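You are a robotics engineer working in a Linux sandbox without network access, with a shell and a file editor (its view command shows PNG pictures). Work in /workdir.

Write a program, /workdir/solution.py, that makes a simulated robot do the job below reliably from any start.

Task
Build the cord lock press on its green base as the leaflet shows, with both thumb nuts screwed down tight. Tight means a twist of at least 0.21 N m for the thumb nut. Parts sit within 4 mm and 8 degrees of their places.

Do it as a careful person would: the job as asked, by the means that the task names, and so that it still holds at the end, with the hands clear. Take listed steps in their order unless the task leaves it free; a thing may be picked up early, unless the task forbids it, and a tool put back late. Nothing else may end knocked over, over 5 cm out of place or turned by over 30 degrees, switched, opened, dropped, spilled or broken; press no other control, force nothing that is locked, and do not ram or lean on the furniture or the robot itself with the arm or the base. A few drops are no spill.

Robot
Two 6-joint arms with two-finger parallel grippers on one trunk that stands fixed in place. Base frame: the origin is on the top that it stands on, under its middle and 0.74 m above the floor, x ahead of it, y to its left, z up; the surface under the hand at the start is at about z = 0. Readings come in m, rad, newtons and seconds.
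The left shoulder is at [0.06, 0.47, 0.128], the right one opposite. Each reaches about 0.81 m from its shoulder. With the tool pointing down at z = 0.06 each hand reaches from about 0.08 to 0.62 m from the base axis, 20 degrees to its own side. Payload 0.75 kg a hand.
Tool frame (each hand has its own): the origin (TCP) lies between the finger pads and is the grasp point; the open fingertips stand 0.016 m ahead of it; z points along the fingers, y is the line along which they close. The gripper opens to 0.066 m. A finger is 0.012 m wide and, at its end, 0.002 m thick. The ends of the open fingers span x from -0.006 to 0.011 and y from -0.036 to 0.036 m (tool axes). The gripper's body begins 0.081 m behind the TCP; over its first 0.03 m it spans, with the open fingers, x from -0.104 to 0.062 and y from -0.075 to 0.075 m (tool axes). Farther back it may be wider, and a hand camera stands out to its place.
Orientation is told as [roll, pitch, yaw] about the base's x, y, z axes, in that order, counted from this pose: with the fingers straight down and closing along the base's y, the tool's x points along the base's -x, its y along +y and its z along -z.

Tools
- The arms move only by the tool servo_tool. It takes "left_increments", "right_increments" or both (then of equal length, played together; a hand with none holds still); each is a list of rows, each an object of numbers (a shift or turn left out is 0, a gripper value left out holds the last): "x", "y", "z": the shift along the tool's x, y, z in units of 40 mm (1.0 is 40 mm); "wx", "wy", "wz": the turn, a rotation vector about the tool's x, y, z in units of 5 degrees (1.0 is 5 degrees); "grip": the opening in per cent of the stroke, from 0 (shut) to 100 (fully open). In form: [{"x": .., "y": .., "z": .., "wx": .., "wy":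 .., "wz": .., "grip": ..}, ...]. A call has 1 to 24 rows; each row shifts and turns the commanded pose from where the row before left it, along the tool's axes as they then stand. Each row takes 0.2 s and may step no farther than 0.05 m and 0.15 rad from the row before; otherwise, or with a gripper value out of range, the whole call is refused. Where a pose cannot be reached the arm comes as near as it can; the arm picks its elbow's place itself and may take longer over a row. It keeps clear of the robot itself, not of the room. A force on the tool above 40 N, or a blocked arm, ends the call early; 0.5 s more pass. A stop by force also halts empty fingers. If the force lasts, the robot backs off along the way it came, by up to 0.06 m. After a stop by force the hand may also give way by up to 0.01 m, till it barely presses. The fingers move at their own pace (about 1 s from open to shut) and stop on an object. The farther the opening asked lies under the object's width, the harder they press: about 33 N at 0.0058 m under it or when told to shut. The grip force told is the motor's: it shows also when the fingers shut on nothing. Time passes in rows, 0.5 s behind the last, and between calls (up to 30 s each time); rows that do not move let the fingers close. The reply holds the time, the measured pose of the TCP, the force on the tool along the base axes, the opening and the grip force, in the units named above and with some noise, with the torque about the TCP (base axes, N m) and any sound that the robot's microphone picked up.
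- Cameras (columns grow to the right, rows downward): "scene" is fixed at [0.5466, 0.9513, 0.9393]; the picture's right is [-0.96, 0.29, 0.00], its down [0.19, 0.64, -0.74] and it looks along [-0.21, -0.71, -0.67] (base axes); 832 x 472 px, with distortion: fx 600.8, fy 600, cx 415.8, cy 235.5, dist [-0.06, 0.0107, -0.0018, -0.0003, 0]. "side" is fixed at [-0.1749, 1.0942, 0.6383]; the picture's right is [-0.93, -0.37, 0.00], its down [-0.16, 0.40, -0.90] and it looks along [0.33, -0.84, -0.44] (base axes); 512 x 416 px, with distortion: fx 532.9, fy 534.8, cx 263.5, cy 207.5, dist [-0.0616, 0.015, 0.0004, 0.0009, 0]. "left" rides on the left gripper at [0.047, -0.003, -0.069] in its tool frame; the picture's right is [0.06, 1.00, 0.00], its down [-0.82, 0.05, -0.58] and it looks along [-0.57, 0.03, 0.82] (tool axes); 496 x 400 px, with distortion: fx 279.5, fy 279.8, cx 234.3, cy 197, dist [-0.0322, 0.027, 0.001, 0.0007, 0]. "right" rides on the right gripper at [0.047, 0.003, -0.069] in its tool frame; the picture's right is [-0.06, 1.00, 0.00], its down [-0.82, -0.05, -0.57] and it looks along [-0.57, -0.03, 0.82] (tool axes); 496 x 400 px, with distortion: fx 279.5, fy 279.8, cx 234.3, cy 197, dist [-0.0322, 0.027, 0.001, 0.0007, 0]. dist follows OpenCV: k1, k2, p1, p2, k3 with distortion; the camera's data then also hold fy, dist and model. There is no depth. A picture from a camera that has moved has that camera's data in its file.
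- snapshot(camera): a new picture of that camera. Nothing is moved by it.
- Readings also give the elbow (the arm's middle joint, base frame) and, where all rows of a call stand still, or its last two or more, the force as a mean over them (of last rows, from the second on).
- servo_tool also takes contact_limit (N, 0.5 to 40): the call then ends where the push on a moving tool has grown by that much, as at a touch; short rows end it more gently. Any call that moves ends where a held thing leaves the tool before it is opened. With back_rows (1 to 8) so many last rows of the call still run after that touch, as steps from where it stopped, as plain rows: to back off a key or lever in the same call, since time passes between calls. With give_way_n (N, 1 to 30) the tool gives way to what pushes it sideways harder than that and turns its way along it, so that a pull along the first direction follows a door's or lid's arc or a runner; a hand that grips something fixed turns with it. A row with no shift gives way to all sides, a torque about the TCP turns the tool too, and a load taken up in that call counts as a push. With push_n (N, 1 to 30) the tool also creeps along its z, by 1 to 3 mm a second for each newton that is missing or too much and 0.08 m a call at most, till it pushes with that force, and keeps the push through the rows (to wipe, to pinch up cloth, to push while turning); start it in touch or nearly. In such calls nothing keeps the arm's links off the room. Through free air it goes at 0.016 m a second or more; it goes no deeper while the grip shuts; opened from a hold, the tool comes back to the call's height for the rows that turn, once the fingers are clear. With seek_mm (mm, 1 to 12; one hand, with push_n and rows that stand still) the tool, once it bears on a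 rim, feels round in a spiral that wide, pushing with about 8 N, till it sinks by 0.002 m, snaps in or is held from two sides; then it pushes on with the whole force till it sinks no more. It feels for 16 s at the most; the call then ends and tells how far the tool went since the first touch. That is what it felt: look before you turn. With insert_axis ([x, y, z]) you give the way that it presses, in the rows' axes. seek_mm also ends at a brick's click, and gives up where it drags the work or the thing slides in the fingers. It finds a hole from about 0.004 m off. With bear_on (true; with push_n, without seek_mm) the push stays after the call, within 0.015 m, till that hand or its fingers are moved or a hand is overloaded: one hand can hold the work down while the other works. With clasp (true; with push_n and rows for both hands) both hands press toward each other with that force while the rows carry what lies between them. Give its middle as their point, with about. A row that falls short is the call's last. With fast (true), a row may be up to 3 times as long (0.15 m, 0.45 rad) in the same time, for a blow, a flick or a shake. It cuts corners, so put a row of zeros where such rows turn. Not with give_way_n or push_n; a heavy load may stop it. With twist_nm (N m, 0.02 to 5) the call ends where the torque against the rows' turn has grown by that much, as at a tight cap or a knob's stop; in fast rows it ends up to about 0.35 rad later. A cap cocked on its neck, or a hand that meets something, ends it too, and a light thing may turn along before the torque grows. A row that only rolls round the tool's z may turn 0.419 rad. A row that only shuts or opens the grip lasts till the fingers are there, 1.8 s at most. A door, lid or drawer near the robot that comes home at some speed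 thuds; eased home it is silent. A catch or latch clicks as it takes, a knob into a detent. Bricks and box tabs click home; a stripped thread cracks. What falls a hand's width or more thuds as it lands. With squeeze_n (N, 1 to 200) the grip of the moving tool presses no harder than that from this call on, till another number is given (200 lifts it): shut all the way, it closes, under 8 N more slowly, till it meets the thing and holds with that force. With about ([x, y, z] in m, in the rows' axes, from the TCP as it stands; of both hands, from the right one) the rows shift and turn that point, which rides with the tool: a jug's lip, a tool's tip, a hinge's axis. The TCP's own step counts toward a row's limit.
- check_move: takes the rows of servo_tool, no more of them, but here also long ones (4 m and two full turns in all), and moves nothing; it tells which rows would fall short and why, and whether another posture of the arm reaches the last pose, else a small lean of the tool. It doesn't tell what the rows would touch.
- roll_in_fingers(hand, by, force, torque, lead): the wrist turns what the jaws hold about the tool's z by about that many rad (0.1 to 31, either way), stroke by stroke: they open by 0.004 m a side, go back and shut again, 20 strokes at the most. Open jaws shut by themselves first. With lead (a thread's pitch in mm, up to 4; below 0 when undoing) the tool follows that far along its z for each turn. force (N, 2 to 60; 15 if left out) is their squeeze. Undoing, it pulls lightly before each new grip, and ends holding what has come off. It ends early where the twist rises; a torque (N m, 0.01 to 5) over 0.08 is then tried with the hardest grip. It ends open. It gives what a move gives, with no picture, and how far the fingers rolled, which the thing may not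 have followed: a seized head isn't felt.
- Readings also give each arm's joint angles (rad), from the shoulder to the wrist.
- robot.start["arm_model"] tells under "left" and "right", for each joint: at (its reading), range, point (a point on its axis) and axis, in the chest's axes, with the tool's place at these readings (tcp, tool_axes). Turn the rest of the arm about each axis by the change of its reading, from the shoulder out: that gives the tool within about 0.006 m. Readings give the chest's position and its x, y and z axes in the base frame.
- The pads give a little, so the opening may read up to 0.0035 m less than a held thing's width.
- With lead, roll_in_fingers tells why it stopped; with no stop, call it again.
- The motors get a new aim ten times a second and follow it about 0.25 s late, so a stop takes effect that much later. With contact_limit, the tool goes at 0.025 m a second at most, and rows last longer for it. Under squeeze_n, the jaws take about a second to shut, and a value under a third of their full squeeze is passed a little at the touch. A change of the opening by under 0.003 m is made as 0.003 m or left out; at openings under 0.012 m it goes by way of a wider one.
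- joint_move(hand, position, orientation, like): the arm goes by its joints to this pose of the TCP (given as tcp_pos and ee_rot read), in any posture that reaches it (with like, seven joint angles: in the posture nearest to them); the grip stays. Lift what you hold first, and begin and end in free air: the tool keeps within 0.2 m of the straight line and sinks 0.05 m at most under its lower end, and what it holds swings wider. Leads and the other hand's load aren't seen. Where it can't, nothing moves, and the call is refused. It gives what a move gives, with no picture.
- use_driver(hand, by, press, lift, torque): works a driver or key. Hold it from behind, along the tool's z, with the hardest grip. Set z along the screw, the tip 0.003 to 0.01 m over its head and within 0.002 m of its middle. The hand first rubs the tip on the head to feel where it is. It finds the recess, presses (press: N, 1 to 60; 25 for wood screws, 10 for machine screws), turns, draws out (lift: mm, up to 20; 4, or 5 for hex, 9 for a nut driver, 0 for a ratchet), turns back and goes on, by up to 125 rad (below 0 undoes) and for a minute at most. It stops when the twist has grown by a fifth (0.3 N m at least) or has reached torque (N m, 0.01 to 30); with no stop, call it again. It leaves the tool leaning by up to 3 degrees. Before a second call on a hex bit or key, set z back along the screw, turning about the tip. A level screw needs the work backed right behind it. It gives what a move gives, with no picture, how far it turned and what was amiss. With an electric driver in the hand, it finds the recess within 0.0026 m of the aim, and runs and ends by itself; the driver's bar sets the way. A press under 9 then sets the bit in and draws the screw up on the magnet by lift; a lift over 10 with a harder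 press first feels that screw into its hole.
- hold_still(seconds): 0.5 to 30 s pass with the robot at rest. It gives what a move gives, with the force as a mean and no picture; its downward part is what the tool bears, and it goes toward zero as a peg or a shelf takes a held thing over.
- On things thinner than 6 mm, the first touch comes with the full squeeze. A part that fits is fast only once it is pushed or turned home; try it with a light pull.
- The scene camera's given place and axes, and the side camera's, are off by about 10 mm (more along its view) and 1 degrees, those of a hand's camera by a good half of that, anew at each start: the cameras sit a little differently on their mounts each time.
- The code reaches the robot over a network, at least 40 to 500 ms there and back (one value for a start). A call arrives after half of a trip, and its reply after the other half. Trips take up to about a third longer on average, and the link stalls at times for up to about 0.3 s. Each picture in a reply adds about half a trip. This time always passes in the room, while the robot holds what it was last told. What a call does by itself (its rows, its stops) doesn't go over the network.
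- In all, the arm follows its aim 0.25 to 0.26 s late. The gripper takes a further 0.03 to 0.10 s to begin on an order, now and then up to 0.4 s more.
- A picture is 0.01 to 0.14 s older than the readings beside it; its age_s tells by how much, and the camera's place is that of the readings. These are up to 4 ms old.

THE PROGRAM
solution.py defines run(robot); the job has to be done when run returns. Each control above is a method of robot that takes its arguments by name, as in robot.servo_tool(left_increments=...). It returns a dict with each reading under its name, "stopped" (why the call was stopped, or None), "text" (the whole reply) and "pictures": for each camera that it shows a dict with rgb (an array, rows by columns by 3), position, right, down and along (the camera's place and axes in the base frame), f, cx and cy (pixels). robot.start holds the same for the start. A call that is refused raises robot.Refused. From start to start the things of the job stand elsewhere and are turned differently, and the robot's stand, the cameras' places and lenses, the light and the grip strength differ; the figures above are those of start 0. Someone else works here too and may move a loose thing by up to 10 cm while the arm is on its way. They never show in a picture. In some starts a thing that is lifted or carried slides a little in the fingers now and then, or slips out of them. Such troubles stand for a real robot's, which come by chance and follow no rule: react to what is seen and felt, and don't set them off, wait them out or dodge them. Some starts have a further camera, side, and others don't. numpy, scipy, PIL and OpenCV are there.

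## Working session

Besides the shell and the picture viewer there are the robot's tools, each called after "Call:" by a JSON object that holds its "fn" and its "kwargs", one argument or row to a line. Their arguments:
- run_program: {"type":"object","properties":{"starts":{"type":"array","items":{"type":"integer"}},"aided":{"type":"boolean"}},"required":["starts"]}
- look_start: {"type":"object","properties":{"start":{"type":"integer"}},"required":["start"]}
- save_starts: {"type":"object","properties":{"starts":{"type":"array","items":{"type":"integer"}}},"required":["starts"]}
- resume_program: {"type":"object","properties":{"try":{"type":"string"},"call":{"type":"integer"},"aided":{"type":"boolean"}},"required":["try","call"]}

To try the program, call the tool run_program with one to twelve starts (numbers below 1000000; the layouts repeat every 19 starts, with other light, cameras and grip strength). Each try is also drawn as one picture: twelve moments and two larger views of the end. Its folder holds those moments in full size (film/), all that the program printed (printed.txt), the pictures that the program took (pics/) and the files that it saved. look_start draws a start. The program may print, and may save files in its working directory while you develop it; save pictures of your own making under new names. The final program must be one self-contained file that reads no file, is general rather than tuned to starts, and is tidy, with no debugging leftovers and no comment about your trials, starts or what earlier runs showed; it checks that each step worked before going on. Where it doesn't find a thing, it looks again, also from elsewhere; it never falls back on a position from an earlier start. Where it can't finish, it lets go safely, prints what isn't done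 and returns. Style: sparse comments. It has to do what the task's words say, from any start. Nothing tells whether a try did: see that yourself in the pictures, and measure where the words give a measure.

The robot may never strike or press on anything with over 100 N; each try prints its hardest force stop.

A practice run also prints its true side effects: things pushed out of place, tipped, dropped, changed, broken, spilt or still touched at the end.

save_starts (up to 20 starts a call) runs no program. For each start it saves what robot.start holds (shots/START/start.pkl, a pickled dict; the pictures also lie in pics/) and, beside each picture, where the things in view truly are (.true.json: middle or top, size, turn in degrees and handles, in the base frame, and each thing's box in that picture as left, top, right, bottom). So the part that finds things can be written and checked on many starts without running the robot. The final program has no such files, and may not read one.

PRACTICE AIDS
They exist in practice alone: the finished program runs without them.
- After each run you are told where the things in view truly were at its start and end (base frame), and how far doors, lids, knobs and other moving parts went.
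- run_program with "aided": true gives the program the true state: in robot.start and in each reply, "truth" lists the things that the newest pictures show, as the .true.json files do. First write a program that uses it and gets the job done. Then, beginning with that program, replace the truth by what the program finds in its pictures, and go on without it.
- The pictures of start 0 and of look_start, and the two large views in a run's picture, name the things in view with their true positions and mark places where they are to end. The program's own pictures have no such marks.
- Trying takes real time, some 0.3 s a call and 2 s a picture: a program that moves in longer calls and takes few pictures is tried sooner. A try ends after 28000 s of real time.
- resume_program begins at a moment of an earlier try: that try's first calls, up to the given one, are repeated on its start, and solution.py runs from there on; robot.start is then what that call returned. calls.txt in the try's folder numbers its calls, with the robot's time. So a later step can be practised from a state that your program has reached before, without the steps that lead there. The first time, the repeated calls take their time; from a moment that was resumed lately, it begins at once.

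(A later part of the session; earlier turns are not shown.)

```bash
cd /workdir; cat src/e_arm.py src/f_room.py src/y_tools.py; cat dev/hooks.py dev/rec.py dev/x3.py
```

```text
# ---------------------------------------------------------------- moving an arm

SAG = np.array([0, 0.016, 0.010, 0, 0, 0])
FRICTION = np.array([3.5, 9, 8, 2, 3, 4]) * 1e-3
MOST_LAG = np.array([25, 35, 35, 25, 25, 25]) * 1e-3
FREE_LAG = np.array([12, 22, 20, 12, 14, 18]) * 1e-3
FULL_OPENING = 0.066


class Stopped(Trouble):
    """The robot ended a move early; its motors then aim at where it is."""


class Link:
    """The robot, with its latest readings."""

    def __init__(self, robot):
        self.robot, self.state = robot, robot.start

    def call(self, control, **arguments):
        reply = getattr(self.robot, control)(**arguments)
        if 'clock' in reply:
            self.state = reply
        return reply


class Arm:
    """Moves in joint readings: command is the motors' aim, strain how they lean on their friction."""

    def __init__(self, link, side):
        self.link, self.side = link, side
        self.command = self.joints - SAG
        self.strain = np.zeros(6)

    def read(self, name):
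        return self.link.state[f'{self.side}_{name}']

    @property
    def joints(self):
        """The joint readings, steadied by the reading of the tool's pose."""
        q = np.delete(self.read('joint angles'), 2)
        axes = Rotation.from_euler('xyz', self.read('ee_rot')).as_matrix() @ DOWN
        miss = gap(forward(self.side, q), pose(self.read('tcp_pos'), axes))
        J = jacobian(self.side, q)
        weighted = J.T * np.repeat([0.3 * MM, 0.001], 3) ** -2.0
        return q + np.linalg.solve(weighted @ J + np.eye(6) / 0.0005 ** 2, weighted @ miss)

    @property
    def opening(self):
        return self.read('width')

    def picture(self):
        reply = self.link.call('snapshot', camera=self.side)
        return View(self.side, reply['pictures'][self.side], self.joints, self.opening)

    def play(self, commands, opening=None, **options):
        """One row for each command."""
        for start in range(0, len(commands), 24):
            rows = []
            for q in commands[start:start + 24]:
                d = gap(forward(self.side, self.command), forward(self.side, q))
                values = np.r_[d[:3] / 0.04, d[3:] / (5 * DEG)].round(9).tolist()
                rows.append(dict(zip(('x', 'y', 'z', 'wx', 'wy', 'wz'), values)))
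                self.strain = np.clip(self.strain + (q - self.command) / FRICTION, -1, 1)
                self.command = q
            if opening is not None:
                rows[0]['grip'] = float(np.clip(100 * opening / FULL_OPENING, 0, 100))
            reply = self.link.call('servo_tool', **{f'{self.side}_increments': rows}, **options)
            if reply['stopped']:
                self.command, self.strain = self.joints, np.zeros(6)
                raise Stopped(f"the {self.side} arm {reply['stopped']}")

    def eased(self, path, pace=1.0):
        """Commands along a path of joint readings that start and end gently."""
        corners = np.array([self.command] + [q - SAG for q in path])
        dense = np.vstack([np.linspace(a, b, 8, endpoint=False) for a, b in zip(corners, corners[1:])]
                          + [corners[-1]])
        poses = [forward(self.side, q) for q in dense]
        gaps = np.array([gap(a, b) for a, b in zip(poses, poses[1:])])
        way = np.r_[0, np.cumsum(np.maximum(norm(gaps[:, :3]) / 0.04, norm(gaps[:, 3:]) / 0.13) + 1e-6)]
        rows = int(way[-1] / pace) + 3
        speeds = np.minimum(np.minimum(np.arange(rows) + 1, rows - np.arange(rows)), 3)
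        marks = np.cumsum(speeds) / speeds.sum() * way[-1]
        return list(np.stack([np.interp(marks, way, c) for c in dense.T], 1))

    def move(self, path, opening=None, pace=1.0):
        self.play(self.eased(path, pace), opening)
        level = self.joints - SAG
        self.command = np.clip(self.command, level - FREE_LAG, level + FREE_LAG)

    def nudge(self, goal):
        """A short move that allows for friction; the light wrist makes up for the heavy joints."""
        q = self.joints
        change = goal - q
        left_over = change[:3] * (np.abs(change[:3]) < (0.0012, 0.003, 0.005))
        J = np.kron(np.eye(2), forward(self.side, q)[:3, :3]) @ jacobian(self.side, q)
        level = J[[0, 1, 5]]
        change += np.r_[-left_over, np.linalg.solve(level[:, 3:], level[:, :3] @ left_over)]
        change[3:] *= np.abs(change[3:]) > 0.0012
        start = self.command + FRICTION * (np.sign(change) - self.strain) * (change != 0)
        rows = int(max(norm(J[:3] @ change) / (5 * MM), norm(J[3:] @ change) / 0.03)) + 1
        end = start + change
        end = np.clip(end, goal - SAG - MOST_LAG, goal - SAG + MOST_LAG)
        self.play(list(np.linspace(start, end, rows + 1)[1:]))

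    def miss(self, goal):
        """How far the tool is from a goal: sideways, upward and turned."""
        here, there = forward(self.side, self.joints), forward(self.side, goal)
        off = here[:3, 3] - there[:3, 3]
        return norm(off[:2]), off[2], norm(gap(here, there)[3:])

    def trim(self, goal, sideways=0.5 * MM, upward=2.2 * MM, tries=8):
        for n in range(tries):
            off, high, turned = self.miss(goal)
            if off < sideways and abs(high) < upward and turned < 0.012:
                debug('trim', n, off, high, turned)
                return
            self.nudge(goal)
        debug('trim', tries, *self.miss(goal))

    def grip(self, opening):
        self.play([self.command], opening)

    def roll(self, angle, rate=0.4, **options):
        """Turns the last joint alone, to an angle counted clockwise."""
        end = np.r_[self.command[:5], SIDES[self.side] * angle]
        rows = int(abs(end[5] - self.command[5]) / rate) + 1
        self.play(list(np.linspace(self.command, end, rows + 1)[1:]), **options)

    @property
    def rolled(self):
        return SIDES[self.side] * self.command[5]

    @property
    def twist(self):
        """The torque against a clockwise turn, the wrist's friction included."""
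        return -np.dot(self.read('ft_torque'), forward(self.side, self.joints)[:3, 2])


# ---------------------------------------------------------------- keeping clear

def lattice(xs, ys, zs):
    axes = [np.linspace(a, b, int(np.ceil((b - a) / 12)) + 1) for a, b in (xs, ys)]
    return MM * np.stack(np.meshgrid(*axes, zs), -1).reshape(-1, 3)


FINGER = np.vstack([lattice((low, high), (0, thick), [z]) for z, low, high, thick in (
    (16.5, -4, 8, 3), (8, -5, 10, 6), (0, -6, 11, 9), (-10, -8, 13, 13), (-20, -10, 16, 16),
    (-32, -12, 19, 21), (-46, -20, 28, 24), (-60, -20, 31, 36))])
HAND = np.vstack([
    lattice((-27, 27), (-75, 75), [-81]), lattice((-27, -27), (-75, 75), [-95, -108]),
    lattice((27, 27), (-75, 75), [-95, -108]), lattice((47, 63), (-8, 8), [-70, -88]),
    lattice((27, 47), (-6, 6), [-81]), lattice((25, 25), (-25, 25), [-130, -155, -180]),
    *(lattice((x, x), (-26, 26), [0.23 * x - 74]) for x in range(-35, -110, -8)),
    lattice((-110, -110), (-22, 22), [-125, -145])])


def hand_points(opening):
    finger = FINGER + (0, opening / 2, 0)
    return np.vstack([finger, finger * (1, -1, 1), HAND])


def thing_points(kind):
    return outline(kind.solids, np.array([1.0, 0, 0]))[0][::3]


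class Obstacles:
    """Upright rounded blocks (x, y, yaw, half length, half width, rounding, top)."""

    def __init__(self, things, world, clutter):
        blocks = [(0, 0, 0, 0, 0, 0.052, 0.045), (-0.008, 0, 0, 0, 0, 0.032, 1.0)]
        for side in SIDES:
            x, y, _ = shoulder(side)
            blocks += [(x, y, 0, 0, 0, 0.105, 0.03), (x, y, 0, 0, 0, 0.07, 0.4)]
        blocks += [(x, y, 0, 0, 0, 5 * MM, 0.04) for x, y in clutter]
        for thing in things:
            blocks += self.of_thing(thing.kind, world.where(thing))
        self.blocks = np.array(blocks)

    @staticmethod
    def of_thing(kind, T):
        if kind is DRAWING:
            foot = T @ inv(DRAWING_POSE)
            return [(*apply(foot, (-0.35, (z - 0.056) * 0.51 + 0.1, 0))[:2], heading(foot), 0.47, 0.1, 0, z)
                    for z in np.arange(0.02, 0.29, 0.02)]
        blocks = []
        for s in kind.solids:
            ends = apply(T, [(s.x, 0, s.low), (s.x, 0, s.high)])
            axis = ends[1] - ends[0]
            if s.form == 'box':
                blocks.append((*ends[1, :2], heading(T), s.rx, s.ry, 0, ends[:, 2].max()))
            else:
                top = ends[:, 2].max() + s.rx * norm(unit(axis)[:2])
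                blocks.append((*ends.mean(0)[:2], np.arctan2(axis[1], axis[0]), norm(axis[:2]) / 2, 0, s.rx, top))
        return blocks

    def clearance(self, points, most=0.03):
        middle = points[:, :2].mean(0)
        b = self.blocks
        b = b[(norm(b[:, :2] - middle) - b[:, 3:6].sum(1) < norm(points[:, :2] - middle).max() + most)
              & (b[:, 6] > points[:, 2].min() - most)]
        if not len(b):
            return most
        x, y, yaw, half_length, half_width, rounding, top = b.T
        points = points[points[:, 2] < top.max() + most]
        dx, dy = points[:, :1] - x, points[:, 1:2] - y
        along = np.abs(dx * np.cos(yaw) + dy * np.sin(yaw)) - half_length
        across = np.abs(dy * np.cos(yaw) - dx * np.sin(yaw)) - half_width
        beside = np.hypot(np.maximum(along, 0), np.maximum(across, 0)) - rounding
        beside += np.minimum(np.maximum(along, across), 0)
        above = points[:, 2:] - top
        distance = np.where((beside > 0) & (above > 0), np.hypot(beside, above), np.maximum(beside, above))
        return min(distance.min(), most)


def raised(side, T, height, swing):
    """Joint angles for a pose lifted to a height, drawn in toward the shoulder as far as needed."""
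    outward = unit((T[:3, 3] - shoulder(side)) * (1, 1, 0))
    axes = rot(*(swing * np.cross(outward, (0, 0, 1)))) @ T[:3, :3]
    for inward in np.arange(0, 0.2, 0.01):
        q = inverse(side, pose((*(T[:2, 3] - inward * outward[:2]), max(height, T[2, 3])), axes))
        if q[2] > JOINT_LOW[2]:
            break
    return np.clip(q, JOINT_LOW, JOINT_HIGH)


def route(side, start, goal, points, obstacles):
    """Joint angles to pass through, and by how much the way falls short of a safe distance."""
    def room(q):
        placed = apply(forward(side, q), points)
        return min(obstacles.clearance(placed), placed[:, 2].min())

    A, B = forward(side, start), forward(side, goal)
    ends = [(A, room(start)), (B, room(goal))]
    paths = [[start, goal]] + [[start, raised(side, A, height, swing), raised(side, B, height, swing), goal]
                               for height in (0.11, 0.16, 0.2, 0.24) for swing in (0, 0.3)]
    best = (None, np.inf)
    for path in paths:
        short = 0.0
        for a, b in zip(path, path[1:]):
            for q in np.linspace(a, b, int(np.abs(b - a).max() / 0.04) + 2)[1:]:
                place = forward(side, q)[:3, 3]
                wanted = min(0.025, *(c - 2 * MM + 0.2 * norm(place - T[:3, 3]) for T, c in ends))
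                short = max(short, wanted - room(q))
                if short >= best[1]:
                    break
        if short < best[1]:
            best = (path[1:], short)
        if short <= 0:
            break
    return best


import pickle, time
np.set_printoptions(precision=2,suppress=True,linewidth=190)
NAMES={'press base':BASE,'press nest':NEST,'stop collar':COLLAR,'return spring':SPRING,'punch plate':PLATE,'brass punch':PUNCH,'palm bar':BAR,'thumb nut':NUT,'punch holder':HOLDER}
def overlay(view,items,scale=2,gamma=.8):
    a=cv2.resize((255*(view.rgb[:,:,::-1]/255.)**gamma).astype(np.uint8),None,fx=scale,fy=scale,interpolation=cv2.INTER_CUBIC)
    for uv,col in items:
        for p in uv:
            if np.all(np.abs(p)<3000): cv2.circle(a,tuple(np.round(((p+.5)*scale-.5)*16).astype(int)),10,col,-1,cv2.LINE_AA,4)
    return a
def show(m,view,scale=2):
    items=[]
    for t in m.things:
        if t.parent in set(SIDES)-{view.side}: continue
        T=m.in_view(t,view); p=Fit(view,t.kind,T,None,m.blockers(t,view)).contour(T)[0]
        items.append((view.pixels(apply(T,p)),(0,255,255) if t.parent is None else (255,255,0)))
    return overlay(view,items,scale)
def mont(ims,cols,out):
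    h=max(i.shape[0] for i in ims); w=max(i.shape[1] for i in ims)
    M=np.zeros(((len(ims)+cols-1)//cols*h,cols*w,3),np.uint8)
    for k,i in enumerate(ims): M[k//cols*h:k//cols*h+i.shape[0],k%cols*w:k%cols*w+i.shape[1]]=i
    cv2.imwrite(out,M)
def load_views(path):
    d=pickle.load(open(path,'rb')); V=[]; state=d['start']; shots=iter(d['shots']); objs={}
    class L: pass
    for name,kw,r in d['log']:
        if 'clock' in r: state=r
        if name=='snapshot':
            s=next(shots); L.state=state
            if s['pic']['rgb'].ndim<3: s['pic']['rgb']=cv2.imdecode(s['pic']['rgb'],1)
            if s['cam'] in SIDES: a=Arm(L,s['cam']); V.append(View(s['cam'],s['pic'],a.joints,a.opening)); V[-1].n=s['n']; V[-1].truth=s['truth']
            for t in s['truth'] or []: objs.setdefault((t['name'],*np.round(t['centre'],2)),t)
    return V,list(objs.values())
DBG=[]
def debug(*a): DBG.append(a)
import os, traceback, copy
LOG=open('log.txt','w'); TAP=[None]; JOB=[None]
def say(*a): print(f'[{TAP[0].n if TAP[0] else 0}]',*a,file=LOG,flush=True)
KINDS={k.name:k for k in list(NAMES.values())+[DRAWING]}
class Pk(pickle.Pickler):
    def persistent_id(s,o):
        if isinstance(o,Kind): return ('k',o.name)
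        if isinstance(o,Link): return ('l',)
        if isinstance(o,type) and o.__name__ in('Thing','Seat','Map','Arm','Job','View','Match'): return ('c',o.__name__)
def dump(o):
    if isinstance(o,Kind): return ('K',o.name)
    return o
def freeze(job):
    memo={}
    def f(o):
        if isinstance(o,Kind): return {'__k':o.name}
        if isinstance(o,Link): return {'__l':1}
        if isinstance(o,View): return {'__v':dict(side=o.side,pic=dict(rgb=cv2.imencode('.jpg',o.rgb,[1,95])[1],f=o.focal[0],fy=o.focal[1],cx=o.centre[0],cy=o.centre[1],dist=o.dist),joints=o.joints,opening=o.opening,camera=o.camera,free=np.packbits(o.free>0))}
        if type(o).__name__=='Scenery':
            if 'frozen' not in o.__dict__: o.frozen=os.path.abspath('ck/scenery.pk'); pickle.dump(([f(v) for v in o.views],o.bare>0),open(o.frozen,'wb'))
            return {'__s':1}
        if type(o).__name__ in('Thing','Seat','Map','Arm','Job'):
            if id(o) not in memo:
                memo[id(o)]={'__c':type(o).__name__}; memo[id(o)]['d']={k:f(v) for k,v in o.__dict__.items()}
            return memo[id(o)]
        if isinstance(o,dict): return {k:f(v) for k,v in o.items()}
        if isinstance(o,list): return [f(v) for v in o]
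        return o
    return f(job)
def thaw(d,link,folder=None):
    memo={}
    def f(o):
        if isinstance(o,dict):
            if '__k' in o: return KINDS[o['__k']]
            if '__l' in o: return link
            if '__v' in o:
                o=o['__v']; v=View(o['side'],dict(o['pic'],rgb=cv2.imdecode(o['pic']['rgb'],1)),o['joints'],o['opening']); v.camera=o['camera']; v.free=np.unpackbits(o['free']).reshape(v.free.shape).astype(np.float32); return v
            if '__s' in o:
                if not folder: return None
                V,b=pickle.load(open(folder+'/scenery.pk','rb')); x=Scenery([f(v) for v in V],[]); x.bare=b.astype(np.float32); return x
            if '__c' in o:
                if id(o) not in memo:
                    c=globals()[o['__c']]; x=memo[id(o)]=c.__new__(c); x.__dict__.update({k:f(v) for k,v in o['d'].items()})
                return memo[id(o)]
            return {k:f(v) for k,v in o.items()}
        if isinstance(o,list): return [f(v) for v in o]
        return o
    return f(d)
def truth_of(kind,p):
    c=[t for t in TAP[0].truth or [] if NAMES.get(t['name']) is kind]
    return min(c,key=lambda t:norm(np.array(t['centre'])-p)) if c else None
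def debug(tag,*a):
    job=JOB[0]
    if tag=='rated': return
    if tag=='kept':
        if a[1]<.8: say('kept',a[0],round(a[1],2))
        return
    if tag=='found':
        if job.scenery: k,sc,T=a; c=middle_of(k,T); tr=truth_of(k,c); say('FOUND',k.name,round(sc,2),c*1e3,'rest',rest_of(T),T[:3,2],tr and (tr['centre'],tr['yaw'],tr['tilt']))
        return
    if tag=='checkpoint':
        os.makedirs('ck',exist_ok=True); a[0].last_view=None; pickle.dump(freeze(a[0]),open(f'ck/{TAP[0].n}.pkl','wb')); say('CHECKPOINT t=%.0f real=%.0f'%(job.link.state['clock'],time.time()-T0)); return
    if tag=='look':
        view,seen,wanted=a; os.makedirs('ov',exist_ok=True); cv2.imwrite(f'ov/{TAP[0].n:04d}.jpg',show(job.world,view,1.5)); out=[]
        for t in wanted:
            s=f'{t.kind.name}={seen.get(t)}'
            if t.parent in SIDES: H=job.in_hand(t); s+=f' hand {H[:3,3]*1e3} axis {H[:3,2]/DEG}'
            else:
                W=job.world.where(t); tr=truth_of(t.kind,W[:3,3]); s+=f' {W[:3,3]*1e3}'+(f' {heading(W)/DEG:.1f}' if not t.kind.round else '')+(f" T{tr['centre']} {tr['yaw']} {tr.get('tilt','')}" if tr else '')
            out.append(s)
        say('look',*out,'missing:',[t.kind.name for t,v in seen.items() if v is False]); return
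    if tag=='survey':
        seen={}
        for sh in TAP[0].shots[-20:]:
            for t in sh['truth'] or []:
                if t['name'] in NAMES and t['name']!='press base': seen[(t['name'],*np.round(t['centre'],2))]=t
        out=[]; used=set()
        for th in job.world.things:
            if th.parent is None and th.kind not in(DRAWING,BASE):
                c=middle_of(th.kind,th.local); m=[k for k,t in seen.items() if NAMES[t['name']] is th.kind and norm(np.array(t['centre'])-c)<.012]
                used|=set(m)
                if not m and seen: out.append(f'FALSE {th.kind.name} {c}')
        out+=[f"UNFOUND {t['name']} {t['centre']} yaw {t['yaw']} tilt {t.get('tilt')}" for k,t in seen.items() if k not in used and t['centre'][2]<.026]
        say('survey',len(job.world.things),'clutter',len(job.clutter),*out); return
    if tag=='trouble':
        say('TROUBLE',a[0]); TROUBLES.append(1)
        if len(TROUBLES)>MAXT: raise KeyError('too many')
        return
    if tag=='trim': say('  trim n=%d'%a[0],np.array(a[1:])*1e3); return
    if tag=='catch':
        side,T=a; say('  at',(job.tool(side)[:3,3]-T[:3,3])*1e3,'F',job.arms[side].read('contact_force'),'lag',(job.arms[side].command+SAG-job.arms[side].joints)*1e3); return
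    if tag=='seated': say('SEATED',a[0].kind.name,a[1]*1e3); return
    say(tag,*[round(float(x),4) if isinstance(x,(float,np.floating)) else x for x in a])
T0=time.time(); TROUBLES=[]; MAXT=6
def dev_job(robot,resume=None):
    tap=TAP[0]=Tap(robot)
    if resume:
        job=thaw(pickle.load(open(resume,'rb')),Link(tap),os.path.dirname(resume)); tap.n=int(os.path.basename(resume)[:-4])
        fresh=Job(tap)
        if 'base' not in job.__dict__: job.base=job.all_of(BASE)[0]; job.uncalibrated=set()
        for a,b in zip(fresh.seats,job.seats): a.part=b.part; a.tight=getattr(b,'tight',False)
        job.seats=fresh.seats
        for k,v in fresh.__dict__.items(): job.__dict__.setdefault(k,v)
        for side in SIDES:
            for k,v in fresh.arms[side].__dict__.items(): job.arms[side].__dict__.setdefault(k,v)
    else: job=Job(tap)
    JOB[0]=job; return job
class Tap:
    def __init__(s,robot):
        s.robot=robot; s.start=robot.start; s.Refused=robot.Refused; s.shots=[]; s.state=robot.start; s.n=0; s.log=[]
        s.truth=robot.start.get('truth')
    def __getattr__(s,name):
        def f(**kw):
            r=getattr(s.robot,name)(**kw); s.n+=1
            if r.get('truth'): s.truth=r['truth']
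            if 'clock' in r: s.state=r
            s.log.append((name,kw,{k:v for k,v in r.items() if k not in('pictures',)}))
            if name=='snapshot':
                c=kw['camera']; s.shots.append(dict(cam=c,n=s.n,pic=dict(r['pictures'][c],rgb=cv2.imencode('.png',r['pictures'][c]['rgb'])[1]),width=s.state.get(c+'_width'),truth=r.get('truth')))
            return r
        return f
    def save(s): pickle.dump(dict(shots=s.shots,start={k:v for k,v in s.start.items() if k!='pictures'},log=s.log),open('rec.pkl','wb'))
def run(robot):
    job=dev_job(robot,globals().get('RESUME'))
    try:
        job.build()
    except Exception:
        say(traceback.format_exc())
    say('END',sum(bool(s.part) for s in job.seats),[s.tight for s in job.seats[-2:]],'troubles',len(TROUBLES),'t=%.0f real=%.0f cpu=%.0f'%(job.link.state['clock'],time.time()-T0,time.process_time()))
    TAP[0].save()
```

```bash
cd /workdir; sed -n 1,330p src/g_job.py
```

```text
# ---------------------------------------------------------------- the job

SURVEY = [(0.30, 0.16, 0.28, 0, 0), (0.37, 0.10, 0.24, -20, 5), (0.36, 0.22, 0.26, -70, -5),
          (0.25, 0.13, 0.25, -95, 0), (0.22, 0.12, 0.25, -140, -10), (0.17, 0.16, 0.27, -25, -10),
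          (0.20, 0.31, 0.28, -75, -10), (0.22, 0.34, 0.27, 20, -10), (0.37, 0.33, 0.26, 5, 0),
          (0.33, 0.44, 0.27, -55, 0)]
REST = (0.27, 0.45, 0.27, 0, 0)
TIP_HEIGHT = {NEST: 12, COLLAR: 7, SPRING: 14, PLATE: 2, PUNCH: 29.5, BAR: 3, NUT: 4}
DROPS = {COLLAR: (0, 0.007, 0.014, 0.021), PUNCH: (0.003, 0.007)}
YAWS = np.arange(-180, 180, 15) * DEG
TILTS = {UPRIGHT: (-10, 0, 10, 20, 30), LYING: (-110, -90, -70, -45, -35, 45, 55, 70, 90, 110),
         INVERTED: (-135, -125, 135, 145, 180)}
OUT_OF_SIGHT = flat(-9, 0)
HOVER = 45 * MM
POST_TOP = 134 * MM
PITCH, NUT_FREE, NUT_NEAR = 1.25 * MM, 124.5 * MM, 123.2 * MM
TIGHT = 0.33


@dataclass(eq=False)
class Seat:
    """Where a part belongs on the base, and the height at which its foot enters."""
    kind: Kind
    x: float
    z: float
    entry: float
    part: Thing = None
    tight: bool = False


def seats_in_order():
    plan = [(NEST, POCKETS, 14, 22), (COLLAR, POSTS, 22, 134), (SPRING, POSTS, 42, 134),
            (PLATE, [0], 87, 134), (PUNCH, POCKETS, 70, 98), (BAR, [0], 108, 134), (NUT, POSTS, 129, 134)]
    return [Seat(kind, x * MM, z * MM, entry * MM) for kind, places, z, entry in plan for x in places]


def outlook(side, x, y, z, yaw, tilt):
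    s = -SIDES[side]
    return tool_pose((x, s * y, z), s * yaw * DEG, tilt * DEG)


def grasp(kind, tilt=0.0):
    """The tool's pose on a part, with the fingers closing across it and tilted against its axis."""
    if abs(tilt) < 32 * DEG:
        height = MM * (TIP_HEIGHT[kind] + 5 * np.cos(tilt) + 5.5 * abs(np.sin(tilt)))
    else:
        height = (kind.body.low + kind.body.high) / 2 + MM
    if abs(tilt) > 120 * DEG:
        height = min(height, kind.height - 9 * MM)
    return tool_pose((0, 0, height), 0, tilt) @ pose((-2 * MM * (tilt != 0), 0, -11.5 * MM))


def holds(kind, rest):
    """The tool's poses on a resting part; a lying one can also be taken by its ends."""
    found = [grasp(kind, tilt * DEG) for tilt in TILTS[rest]]
    if rest == LYING:
        found += [pose((0, 0, kind.height / 2), rot(0, 0, swing) @ rot(0, np.pi / 2, 0) @ rot(0, 0, roll))
                  @ up(-14.5 * MM) for swing in (-0.35, 0, 0.35) for roll in (-np.pi / 2, np.pi / 2)]
    return found


def tilt_of(hold):
    return np.arccos(np.clip(-hold[2, 2], -1, 1))


def rest_after(hold):
    """The nearest to upright that a part so held can be put down."""
    return int(tilt_of(hold) > 62 * DEG) + int(tilt_of(hold) > 155 * DEG)


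def width(kind, hold=DOWN):
    return kind.height if abs(hold[2, 1]) > 0.7 else 2 * kind.body.ry


def turns(kind, rest=UPRIGHT):
    """Moves that leave a resting part looking the same and its y axis level."""
    spins = [flat(0, 0, yaw) for yaw in (YAWS if kind.round and rest != LYING else (0, np.pi))]
    if rest == LYING and kind in REVERSIBLE:
        spins += [spin @ resting(kind, INVERTED) for spin in spins]
    return spins


class Job:
    def __init__(self, robot):
        self.link = Link(robot)
        self.arms = {side: Arm(self.link, side) for side in SIDES}
        self.world = Map()
        self.seats = seats_in_order()
        self.clutter, self.scenery = np.zeros((0, 2)), None
        self.attempt, self.failed = None, []
        self.tours, self.last_view = 0, None
        self.away, self.uncalibrated = set(SIDES), set(SIDES)
        self.base = self.world.add(BASE, OUT_OF_SIGHT, np.zeros((6, 6)))

    def all_of(self, kind):
        return [thing for thing in self.world.things if thing.kind is kind]

    def held(self, side):
        return next((thing for thing in self.world.things if thing.parent == side), None)

    def obstacles(self, *without):
        things = [thing for thing in self.world.things if thing not in without and thing.parent not in SIDES]
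        return Obstacles(things, self.world, self.clutter)

    # ---- moving

    def tool(self, side):
        return self.world.tool(side, self.arms[side].joints)

    def in_hand(self, thing):
        return self.world.mount[thing.parent] @ thing.local

    def travel(self, side, T, opening=None):
        for other in self.away - {side}:
            self.travel_alone(other, outlook(other, *REST))
        self.away = {side}
        self.travel_alone(side, T, opening)

    def travel_alone(self, side, T, opening=None):
        arm, load, offsets = self.arms[side], self.held(side), self.world.offsets[side]
        points = hand_points(max(arm.opening, opening or 0))
        if load:
            points = np.vstack([points, apply(self.in_hand(load), thing_points(load.kind))])
        path, short = route(side, arm.joints + offsets, self.world.joints(side, T) + offsets,
                            points, self.obstacles())
        debug('route', side, len(path), short)
        arm.move([q - offsets for q in path], opening, pace=0.7 if load else 1.0)

    def reach(self, side, T, **tolerances):
        self.arms[side].trim(self.world.joints(side, T), **tolerances)

    def slide(self, side, T, stride=20 * MM):
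        """Goes straight to a pose nearby in short moves, each set right by the readings."""
        start = self.tool(side)
        change = gap(start, T)
        count = int(norm(change[:3]) / stride) + 1
        for n in range(1, count + 1):
            self.arms[side].nudge(self.world.joints(side, start @ step(change * n / count)))

    def rise(self, side, height):
        self.slide(side, up(height) @ self.tool(side), 25 * MM)

    def lower(self, side, T, stride=10 * MM):
        """Goes down the upright line to a pose; tells how far above it the tool came to rest."""
        def left():
            return self.tool(side)[2, 3] - T[2, 3]

        for height in np.linspace(left(), 0, max(int(left() / stride), 0) + 2)[1:]:
            for _ in range(4):
                self.arms[side].nudge(self.world.joints(side, up(height) @ T))
                if left() < height + 2.5 * MM:
                    break
            debug('catch', side, up(height) @ T)
            if left() > height + 4 * MM:
                break
        return left()

    # ---- looking

    def look(self, side, *wanted):
        """Takes a picture and refines the map by it; tells of each wanted thing if it is there."""
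        world, view = self.world, self.arms[side].picture()
        world.enter(view)
        self.last_view, load, seen = view, self.held(side), {}
        if load:
            seen[load] = self.follow(load, view, self.slip_cov(load), 100)
        for thing in wanted:
            if thing not in seen:
                seen[thing] = self.follow(thing, view, self.push_cov(thing), 36)
        for thing in world.things:
            if thing not in seen and thing.parent not in SIDES and world.in_view(thing, view)[2, 3] < 0.33:
                seen[thing] = self.follow(thing, view, self.push_cov(thing) / 9)
        debug('look', view, seen, wanted)
        return [seen[thing] for thing in wanted]

    def follow(self, thing, view, drift, at_most=0):
        """Measures a thing that may have shifted a little or, failing that, a good deal."""
        self.world.loosen(thing, drift)
        seen = self.world.measure(thing, view)
        if seen is False and at_most:
            self.world.loosen(thing, at_most * drift)
            seen = self.world.measure(thing, view)
            if not seen:
                self.world.loosen(thing, -at_most * drift)
        return seen

    def slip_cov(self, thing):
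        by_tool = adjoint(inv(self.in_hand(thing)) @ up(10 * MM))
        return by_tool @ spread(0.5 * MM, 0.1 * MM, 0.5 * MM, 0.003, 0.015, 0.003) @ by_tool.T

    @staticmethod
    def push_cov(thing):
        if thing.kind is DRAWING:
            return np.zeros((6, 6))
        return level_cov(thing.kind, thing.local, 0.15 * MM if thing.parent else MM, 0)

    def tour(self):
        """Pictures of the whole table from both hands, from other places each time."""
        views = []
        shift = np.sin(self.tours * np.array([2.0, 1.1, 0, 4.3, 0])) * (0.025, 0.025, 0, 15, 0)
        self.tours += 1
        for side, arm in self.arms.items():
            for n, place in enumerate(SURVEY):
                self.travel(side, outlook(side, *(place + shift)), 0.03 if n == 3 else FULL_OPENING)
                views.append(arm.picture())
            if side in self.uncalibrated:
                self.world.mount[side] = fit_fingers(views[-len(SURVEY):], nominal_mount(side))
                self.uncalibrated.remove(side)
        return views

    def close_ups(self, kind, T):
        """Pictures of a place from up to four sides."""
        views, obstacles, points = [], self.obstacles(), hand_points(FULL_OPENING)
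        x, y, _ = middle_of(kind, T)
        for yaw in heading(T) + np.arange(4) * np.pi / 2:
            poses = [flat(x, y, yaw + aside) @ tool_pose((-back, 0, z), 0, tilt) for aside in (0, -0.5, 0.5)
                     for back, z, tilt in ((0.05, 0.09, 0), (0.07, 0.07, 0.3), (0.07, 0.16, 0))]
            score, side, P = best((min(self.ease(side, P, 0, points, obstacles), 0.7) - 0.02 * n
                                   + 0.2 * (side in self.away), side, P)
                                  for side in SIDES for n, P in enumerate(poses))
            if score > 0.4:
                self.travel(side, P, FULL_OPENING)
                self.look(side)
                views.append(self.last_view)
        return views

    def refine(self, views):
        for view in views:
            self.world.enter(view)
            for thing in self.world.things:
                self.world.measure(thing, view)
        for view in views:
            self.world.aim(view)

    def survey(self):
        """Finds the base and everything that stands loose anew."""
        world, views = self.world, self.tour()
        for view in views:
            world.aim(view)
            view.block_fingers(world.mount[view.side])
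        loose = [thing for thing in world.things if thing.parent is None and thing.kind not in (BASE, DRAWING)]
        for thing in loose:
            world.forget(thing)
        if not locate_base(world, views, self.base):
            raise Trouble('the base was not found')
        self.refine(views)
        for thing in loose:
            _, score, T = try_guess(world, views, thing.kind, thing.local, 1.5 * MM)
            debug('kept', thing.kind.name, score)
            if convincing(thing.kind, score - 0.1):
                world.add(thing.kind, T, guess_cov(thing.kind, T, 2 * MM))
        self.review_seats(views)
        self.discover(views)
        self.refine(views)
        self.clutter = find_clutter(world, views)
        self.scenery = self.scenery or Scenery(views, [thing for thing in world.things if thing.kind in PARTS])
        debug('survey', views)

    def review_seats(self, views):
        """Notes parts of the top layer that are gone, and lost parts that fell into place."""
        world, filled = self.world, [seat for seat in self.seats if seat.part]
        for seat in filled:
            if seat.kind is filled[-1].kind:
                score, support = rate(world, views, seat.part)
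                debug('review', seat.kind.name, score, support)
                if support and score < 0.4:
                    world.forget(seat.part)
                    seat.part = None
        empty = [seat for seat in self.seats if not seat.part]
        for seat in empty:
            if self.scenery and seat.kind is empty[0].kind and lacking(world, seat.kind):
                support, score, _ = try_guess(world, views, seat.kind, self.seat_pose(seat), 0.5 * MM)
                debug('review empty', seat.kind.name, score, support)
                if score > 0.72:
                    self.enter_seat(world.add(seat.kind, np.eye(4), np.eye(6)), seat, np.eye(4))

    def discover(self, views):
        """Adds to the map the things that it lacks; what may have fallen is looked at closely first."""
        world = self.world
        for score, T, kind in candidates(world, views, self.scenery):
            taken = any(overlap(kind, T, thing.kind, thing.local) for thing in world.things if thing.parent is None)
            if taken or not lacking(world, kind):
                continue
            if self.scenery and kind.round and convincing(kind, score + 0.12):
                close = self.close_ups(kind, T)
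                if len(close) > 1:
                    score, T = best_guess(world, close, kind, flat(*middle_of(kind, T)[:2]), True)
            debug('found', kind, score, T)
            if convincing(kind, score):
                world.add(kind, T, guess_cov(kind, T, 2 * MM))

    # ---- planning

    def ease(self, side, T, height, points, obstacles):
        """How well the hand can work at a pose and up to a height above it; near 0 it barely can."""
        if T[2, 2] > -0.5 or apply(T, HAND)[:, 2].min() < 4 * MM:
            return -1.0
        joints = np.array([inverse(side, up(h) @ T) for h in (0, height)])
        room = min(map(joint_room, joints))
        if room < 0 or np.abs(joints[0] - joints[1]).max() > 1.5:
            return -1.0
        clear = obstacles.clearance(apply(T, points))
        failures = sum(hand == side and norm(gap(T, B) / np.repeat([0.02, 0.3], 3)) < 1 for hand, B in self.failed)
        if clear < 2 * MM:
            return 10 * (clear + 4 * MM) - 0.01 * failures
        clear = (clear + obstacles.clearance(apply(up(8 * MM) @ T, points))) / 2
        return 0.06 + (min(clear / 0.012, 1.0) * min(0.5 + room / 0.5, 1.0) + clear) * 0.6 ** failures

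    def best_pick(self, side, kind, T, hold, obstacles):
        """The ease of taking a part that rests at T, and the turn of the part that gives it."""
        points = hand_points(width(kind, hold) + 14 * MM)
        return best((self.ease(side, T @ turn @ hold, HOVER, points, obstacles), turn)
                    for turn in turns(kind, rest_of(T)))

    def seat_pose(self, seat):
        if seat.kind is PUNCH:
            return self.world.where(self.all_of(PLATE)[0]) @ pose((seat.x, 0, -17.2 * MM))
        return self.world.where(self.base) @ pose((seat.x, 0, seat.z))

    def best_place(self, side, seat, hold):
        """The ease and the turn of a part on its seat, and how far above the seat it is let go."""
        obstacles, points = self.obstacles(), hand_points(width(seat.kind) + 8 * MM)
        options = []
        for turn in turns(seat.kind):
            T = self.seat_pose(seat) @ turn @ hold
            outward = -unit(T[:2, 0]) @ self.world.where(self.base)[:2, 0] * np.sign(seat.x)
            for drop in DROPS.get(seat.kind, (0,)):
                score = self.ease(side, up(drop) @ T, seat.entry - seat.z + 8 * MM - drop, points, obstacles)
                options.append((score * (1 - 15 * drop - 0.12 * outward), turn, drop))
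        return best(options)
```

```bash
cd /workdir; sed -n 330,640p src/g_job.py
```

```text
        return best(options)

    def best_seat(self, side, kind, hold):
        if tilt_of(hold) > (1 if kind is NUT else 60) * DEG:
            return -1.0, None
        return best((self.best_place(side, seat, hold)[0], seat)
                    for seat in self.seats if seat.kind is kind and not seat.part)

    def takers(self, kind, rest):
        """Hands and holds that bring a part nearer to its seat from a way of resting."""
        options = [(side, hold) for side in SIDES for hold in holds(kind, rest)]
        if rest != UPRIGHT:
            return [(side, hold) for side, hold in options if rest_after(hold) < rest]
        return [max(options, key=lambda o: self.best_seat(o[0], kind, o[1])[0] - 0.4 * tilt_of(o[1]))]

    def best_spot(self, side, thing, hold):
        """A free place on the table to put a part down, from where its way can go on."""
        kind, rest, obstacles = thing.kind, rest_after(hold), self.obstacles(thing)
        here = (self.tool(side) if thing.parent else thing.local)[:2, 3]
        points, body, takers = hand_points(width(kind, hold) + 10 * MM), thing_points(kind), self.takers(kind, rest)
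        yaws = YAWS[::2] if rest == LYING else [0] if kind.round else YAWS[:12:2]
        places = [(x, y) for x in np.arange(0.14, 0.46, 0.025) for y in np.arange(-0.35, 0.36, 0.025)]
        options = []
        for place in sorted(places, key=lambda place: norm(place - here)):
            for T in (flat(*place, yaw) @ resting(kind, rest) for yaw in yaws):
                room = obstacles.clearance(apply(T, body), 0.04)
                if room < 0.02 or len(options) > 20 + 5 * len(yaws):
                    continue
                score, turn = best((self.ease(side, T @ turn @ hold, HOVER, points, obstacles), turn)
                                   for turn in turns(kind, rest))
                if score > 0.35:
                    score = min(score, max(self.best_pick(hand, kind, T, grip, obstacles)[0] for hand, grip in takers))
                if score > 0.35:
                    options.append((score + 10 * room - norm(place - here), T @ turn))
        return best(options)

    def advance(self, kind):
        """Fits a part of a kind or, if no hand can as it rests, puts it down in a better way."""
        loose = [thing for thing in self.all_of(kind) if thing.parent is None]
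        if not loose:
            raise Trouble(f'no {kind.name} was found')
        direct, indirect = [], []
        for rest in {rest_of(thing.local) for thing in loose}:
            for side, hold in ((side, hold) for side in SIDES for hold in holds(kind, rest)):
                placing, seat = self.best_seat(side, kind, hold)
                for thing in (thing for thing in loose if rest_of(thing.local) == rest):
                    picking, turn = self.best_pick(side, kind, thing.local, hold, self.obstacles(thing))
                    plan = side, thing, turn, hold
                    if min(picking, placing) > 0.3:
                        score = min(picking, placing) + 0.3 * (picking + placing) - 0.4 * tilt_of(hold)
                        direct.append((score, plan, seat))
                    if picking > 0:
                        gain = (rest - rest_after(hold)) * (picking > 0.3) - 0.2 * (width(kind, hold) != width(kind))
                        slant = 1 + (thing.local @ turn @ hold)[2, 2]
                        indirect.append((picking * (1 - slant) + gain, plan))
        if direct:
            _, plan, seat = best(direct)
            self.pick(*plan)
            return self.place(*plan[:2], seat)
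        for _, (side, thing, turn, hold) in sorted(indirect, key=lambda option: -option[0])[:6]:
            if self.best_spot(side, thing, hold)[0] > 0:
                self.pick(side, thing, turn, hold)
                return self.put_down(side, thing)
        raise Trouble(f'no hand can bring a {kind.name} to its place')

    # ---- handling

    def pick(self, side, thing, turn, hold):
        arm, kind, span = self.arms[side], thing.kind, width(thing.kind, hold)
        self.world.attach(thing, None, thing.local @ turn, guess_cov(kind, thing.local @ turn, MM))
        debug('pick', side, kind.name, thing.local[:2, 3], rest_of(thing.local), round(tilt_of(hold) / DEG), span)

        def at(height):
            return up(height) @ thing.local @ hold

        self.attempt = side, at(0)
        self.travel(side, at(HOVER), span + 14 * MM)
        if not all(self.look(side, thing)):
            raise Trouble(f'the {kind.name} is not where it was')
        clear = apply(thing.local, thing_points(kind))[:, 2].max() - apply(at(0), FINGER)[:, 2].min() + 6 * MM
        self.slide(side, at(clear))
        self.reach(side, at(clear), sideways=1.2 * MM, upward=3 * MM)
        self.slide(side, at(0), 12 * MM)
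        if not all(self.look(side, thing)):
            raise Trouble(f'the {kind.name} is not between the fingers')
        self.reach(side, at(0), sideways=0.8 * MM, upward=1.5 * MM, tries=5)
        before = inv(self.tool(side)) @ thing.local
        arm.grip(0.0)
        debug('gripped', arm.opening, arm.read('finger_force'))
        if abs(arm.opening + 1.5 * MM - span) > 3.5 * MM:
            raise Trouble(f'the fingers did not close on the {kind.name}')
        before[1, 3] -= 0.7 * middle_of(kind, before)[1]
        self.world.attach(thing, side, inv(self.world.mount[side]) @ before,
                          spread(MM, MM, 0.3 * MM, 0.01, 0.01, 0.01))
        self.rise(side, HOVER)
        if not all(self.look(side, thing)):
            raise Trouble(f'the {kind.name} did not come up with the hand')
        self.attempt = None

    def put_down(self, side, thing):
        kind, arm = thing.kind, self.arms[side]
        score, *spot = self.best_spot(side, thing, inv(self.in_hand(thing)))
        if not spot:
            raise Trouble(f'there is no room to put the {kind.name} down')
        debug('spot', score, spot[0][:2, 3], rest_of(spot[0]))

        def at(height):
            return up(height) @ spot[0] @ inv(self.in_hand(thing))

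        self.travel(side, at(HOVER))
        self.look(side, thing)
        self.slide(side, at(8 * MM))
        self.reach(side, at(8 * MM), sideways=2 * MM, upward=3 * MM)
        self.lower(side, at(-2 * MM), 6 * MM)
        arm.grip(arm.opening + 14 * MM)
        self.world.attach(thing, None, spot[0], guess_cov(kind, spot[0], 1.5 * MM))
        self.rise(side, HOVER)
        if not all(self.look(side, thing)):
            raise Trouble(f'the {kind.name} does not rest as it was put')

    def enter_seat(self, thing, seat, turn):
        cov = spread(0.6 * MM, 0.6 * MM, 0.6 * MM, 0.003, 0.003, 1e-5 if thing.kind.round else 0.008)
        self.world.attach(thing, self.base, pose((seat.x, 0, seat.z)) @ turn, cov)
        seat.part = thing

    def sight_base(self, side, thing, above, anchors):
        """Looks past the held part at what it is to go on."""
        ahead = unit(above[:3, 0] * (-1, -1, 0))
        aside = np.cross((0, 0, 1), ahead)
        shifts = [(-60, 0)] * thing.kind.round + [(-30, y * sign) for y in (50, 90) for sign in (1, -1)]
        sightings = 0
        for along, across in shifts:
            T = pose(MM * (along * ahead + across * aside)) @ above
            if joint_room(inverse(side, T)) > -0.05 and sightings < 2 - thing.kind.round:
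                self.travel(side, T)
                sightings += all(self.look(side, *anchors))
        if not sightings:
            raise Trouble('the base is not where it was')

    def place(self, side, thing, seat):
        arm, kind = self.arms[side], thing.kind
        score, turn, drop = self.best_place(side, seat, inv(self.in_hand(thing)))
        debug('place', seat.x, score, heading(turn), drop)
        if score < 0.05:
            raise Trouble(f'the {kind.name} sits badly in the fingers')
        anchors = [self.base] + (self.all_of(PLATE) if kind is PUNCH else [])

        def at(z):
            return up(z - seat.z) @ self.seat_pose(seat) @ turn @ inv(self.in_hand(thing))

        def goes_in():
            if kind is NUT:
                return self.lower(side, at(seat.z - 2 * MM), 4 * MM) < 4.5 * MM
            end = seat.z + drop
            if self.lower(side, at(max(seat.entry - 22 * MM, end))) > 4 * MM:
                return False
            self.lower(side, at(end), 18 * MM)
            self.look(side, thing)
            return self.tool(side)[2, 3] - at(end)[2, 3] < 4 * MM

        self.sight_base(side, thing, at(POST_TOP + 15 * MM), anchors)
        self.travel(side, at(seat.entry + 20 * MM))
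        self.attempt = side, at(seat.z + drop)
        for _ in range(3):
            self.slide(side, at(seat.entry + 6 * MM))
            self.reach(side, at(seat.entry + 6 * MM), sideways=1 * MM)
            self.look(side, thing, *(anchors if kind.round else ()))
            self.reach(side, at(seat.entry + 4 * MM))
            if goes_in():
                break
        else:
            raise Trouble(f'the {kind.name} does not go in')
        self.attempt = None
        if kind is NUT:
            arm.roll(max(arm.rolled, min(arm.rolled + 2, self.swing(side, self.seat_pose(seat))[1])))
            self.enter_seat(thing, seat, turn)
            return self.screw(side, seat, NUT_NEAR)
        arm.grip(width(kind) + 10 * MM)
        self.enter_seat(thing, seat, turn)
        self.world.loosen(thing, spread(0, 0, 1.5 * MM, 0.01, 0.01, 0))
        self.rise(side, max(HOVER, seat.entry - seat.z))
        seen = self.look(side, thing, self.base)[0]
        debug('seated', thing, gap(pose((seat.x, 0, seat.z)) @ turn, thing.local))
        self.enter_seat(thing, seat, turn)
        if seen is False:
            raise Trouble(f'the {kind.name} did not stay in its place')

    # ---- the nuts

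    def swing(self, side, T):
        """The wrist's angles between which the hand can turn a nut at T."""
        q, obstacles = self.world.joints(side, T @ grasp(NUT)), self.obstacles()
        runs = [[]]
        for angle in np.arange(-2.4, 2.41, 0.1):
            q[5] = SIDES[side] * angle
            if obstacles.clearance(apply(self.world.tool(side, q), HAND)) > 12 * MM:
                runs[-1].append(angle)
            else:
                runs.append([])
        run = max(runs, key=len) or [0.0, 0.5]
        return run[0], run[-1]

    def at_nut(self, side, nut, angle):
        q = self.world.joints(side, self.world.where(nut) @ grasp(NUT))
        q[5] = SIDES[side] * angle
        return self.world.tool(side, q)

    def screw(self, side, seat, height=0.0):
        """Turns a nut stroke by stroke, down to a height or until it is tight; then lifts the hand."""
        nut, arm = seat.part, self.arms[side]
        first, last = self.swing(side, self.world.where(nut))
        frictions, resisted = [], False
        for _ in range(int(80 / (last - first)) + 6):
            arm.grip(width(NUT) + 14 * MM)
            arm.roll(first)
            frictions.append(-arm.twist)
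            self.world.loosen(nut, spread(0, 0, 0.5 * MM, 0, 0, 0))
            if not all(self.look(side, nut)):
                raise Trouble('the nut is not between the fingers')
            if nut.local[2, 3] < height:
                break
            self.reach(side, self.at_nut(side, nut, first), sideways=1.0 * MM, upward=2 * MM, tries=4)
            arm.grip(0.0)
            if abs(arm.opening - width(NUT)) > 3 * MM:
                raise Trouble('the fingers did not close on the nut')
            friction = max(np.median(frictions), 0.08)
            if (resisted or seat.tight) and self.withstands(arm, friction):
                seat.tight = True
                break
            seat.tight = False
            try:
                arm.roll(last, 0.3 if nut.local[2, 3] > NUT_FREE else 0.1, twist_nm=0.2)
                resisted = False
            except Stopped as stop:
                debug('stop', stop)
                resisted = True
            debug('stroke', arm.rolled - first, arm.twist, frictions[-1], nut.local[2, 3])
            nut.local = nut.local @ up(-PITCH * (arm.rolled - first) / (2 * np.pi))
        else:
            raise Trouble('the nut does not come down tight')
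        arm.grip(width(NUT) + 14 * MM)
        self.rise(side, HOVER)

    @staticmethod
    def withstands(arm, friction):
        """Twists a gripped nut in small steps; true once it withstands more than is asked."""
        for _ in range(11):
            arm.roll(arm.rolled + 0.05)
            debug('twist', arm.twist, arm.opening, arm.rolled - SIDES[arm.side] * arm.joints[5])
            if arm.twist - friction > TIGHT:
                arm.roll(arm.rolled - 0.04)
                return True
        return False

    def tighten(self, seat, height=0.0):
        nut = seat.part
        side = max(SIDES, key=lambda side: self.best_place(side, seat, grasp(NUT))[0])
        first = self.swing(side, self.world.where(nut))[0]

        def at(rise):
            return up(rise) @ self.at_nut(side, nut, first)

        self.travel(side, at(HOVER), width(NUT) + 14 * MM)
        if not all(self.look(side, nut)):
            raise Trouble('the nut is not where it was')
        self.slide(side, at(16 * MM))
        self.reach(side, at(16 * MM), sideways=1.5 * MM, upward=3 * MM)
        self.slide(side, at(0), 10 * MM)
        self.screw(side, seat, height)

    # ---- the whole

    def get_clear(self):
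        """Brings the hands up and empty out of whatever they were doing."""
        for side in list(self.away):
            arm, load = self.arms[side], self.held(side)
            if load and arm.opening < width(load.kind, inv(self.in_hand(load))) - 6 * MM:
                self.world.forget(load)
                load = None
            if not load and self.tool(side)[2, 3] < 0.2:
                arm.grip(min(arm.opening + 10 * MM, FULL_OPENING))
            if self.tool(side)[2, 3] < 0.2:
                self.rise(side, min(0.2 - self.tool(side)[2, 3], 0.12))
            if load:
                self.put_down(side, load)

    def build(self):
        unsure, setbacks = True, 0
        while setbacks < 20:
            try:
                if unsure:
                    self.get_clear()
                    self.survey()
                    unsure = False
                debug('checkpoint', self)
                empty = [seat for seat in self.seats if not seat.part]
                if empty:
                    self.advance(empty[0].kind)
                    continue
                for seat in self.seats[-2:]:
                    if seat.part.local[2, 3] > NUT_FREE:
                        self.tighten(seat, NUT_NEAR)
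                for seat in self.seats[-2:] * 2:
                    self.tighten(seat)
                break
            except Trouble as trouble:
                debug('trouble', trouble)
                self.failed += [self.attempt] if self.attempt else []
                unsure, setbacks, self.attempt = True, setbacks + 1, None
        for side in list(self.away):
            self.travel(side, outlook(side, *REST))
```

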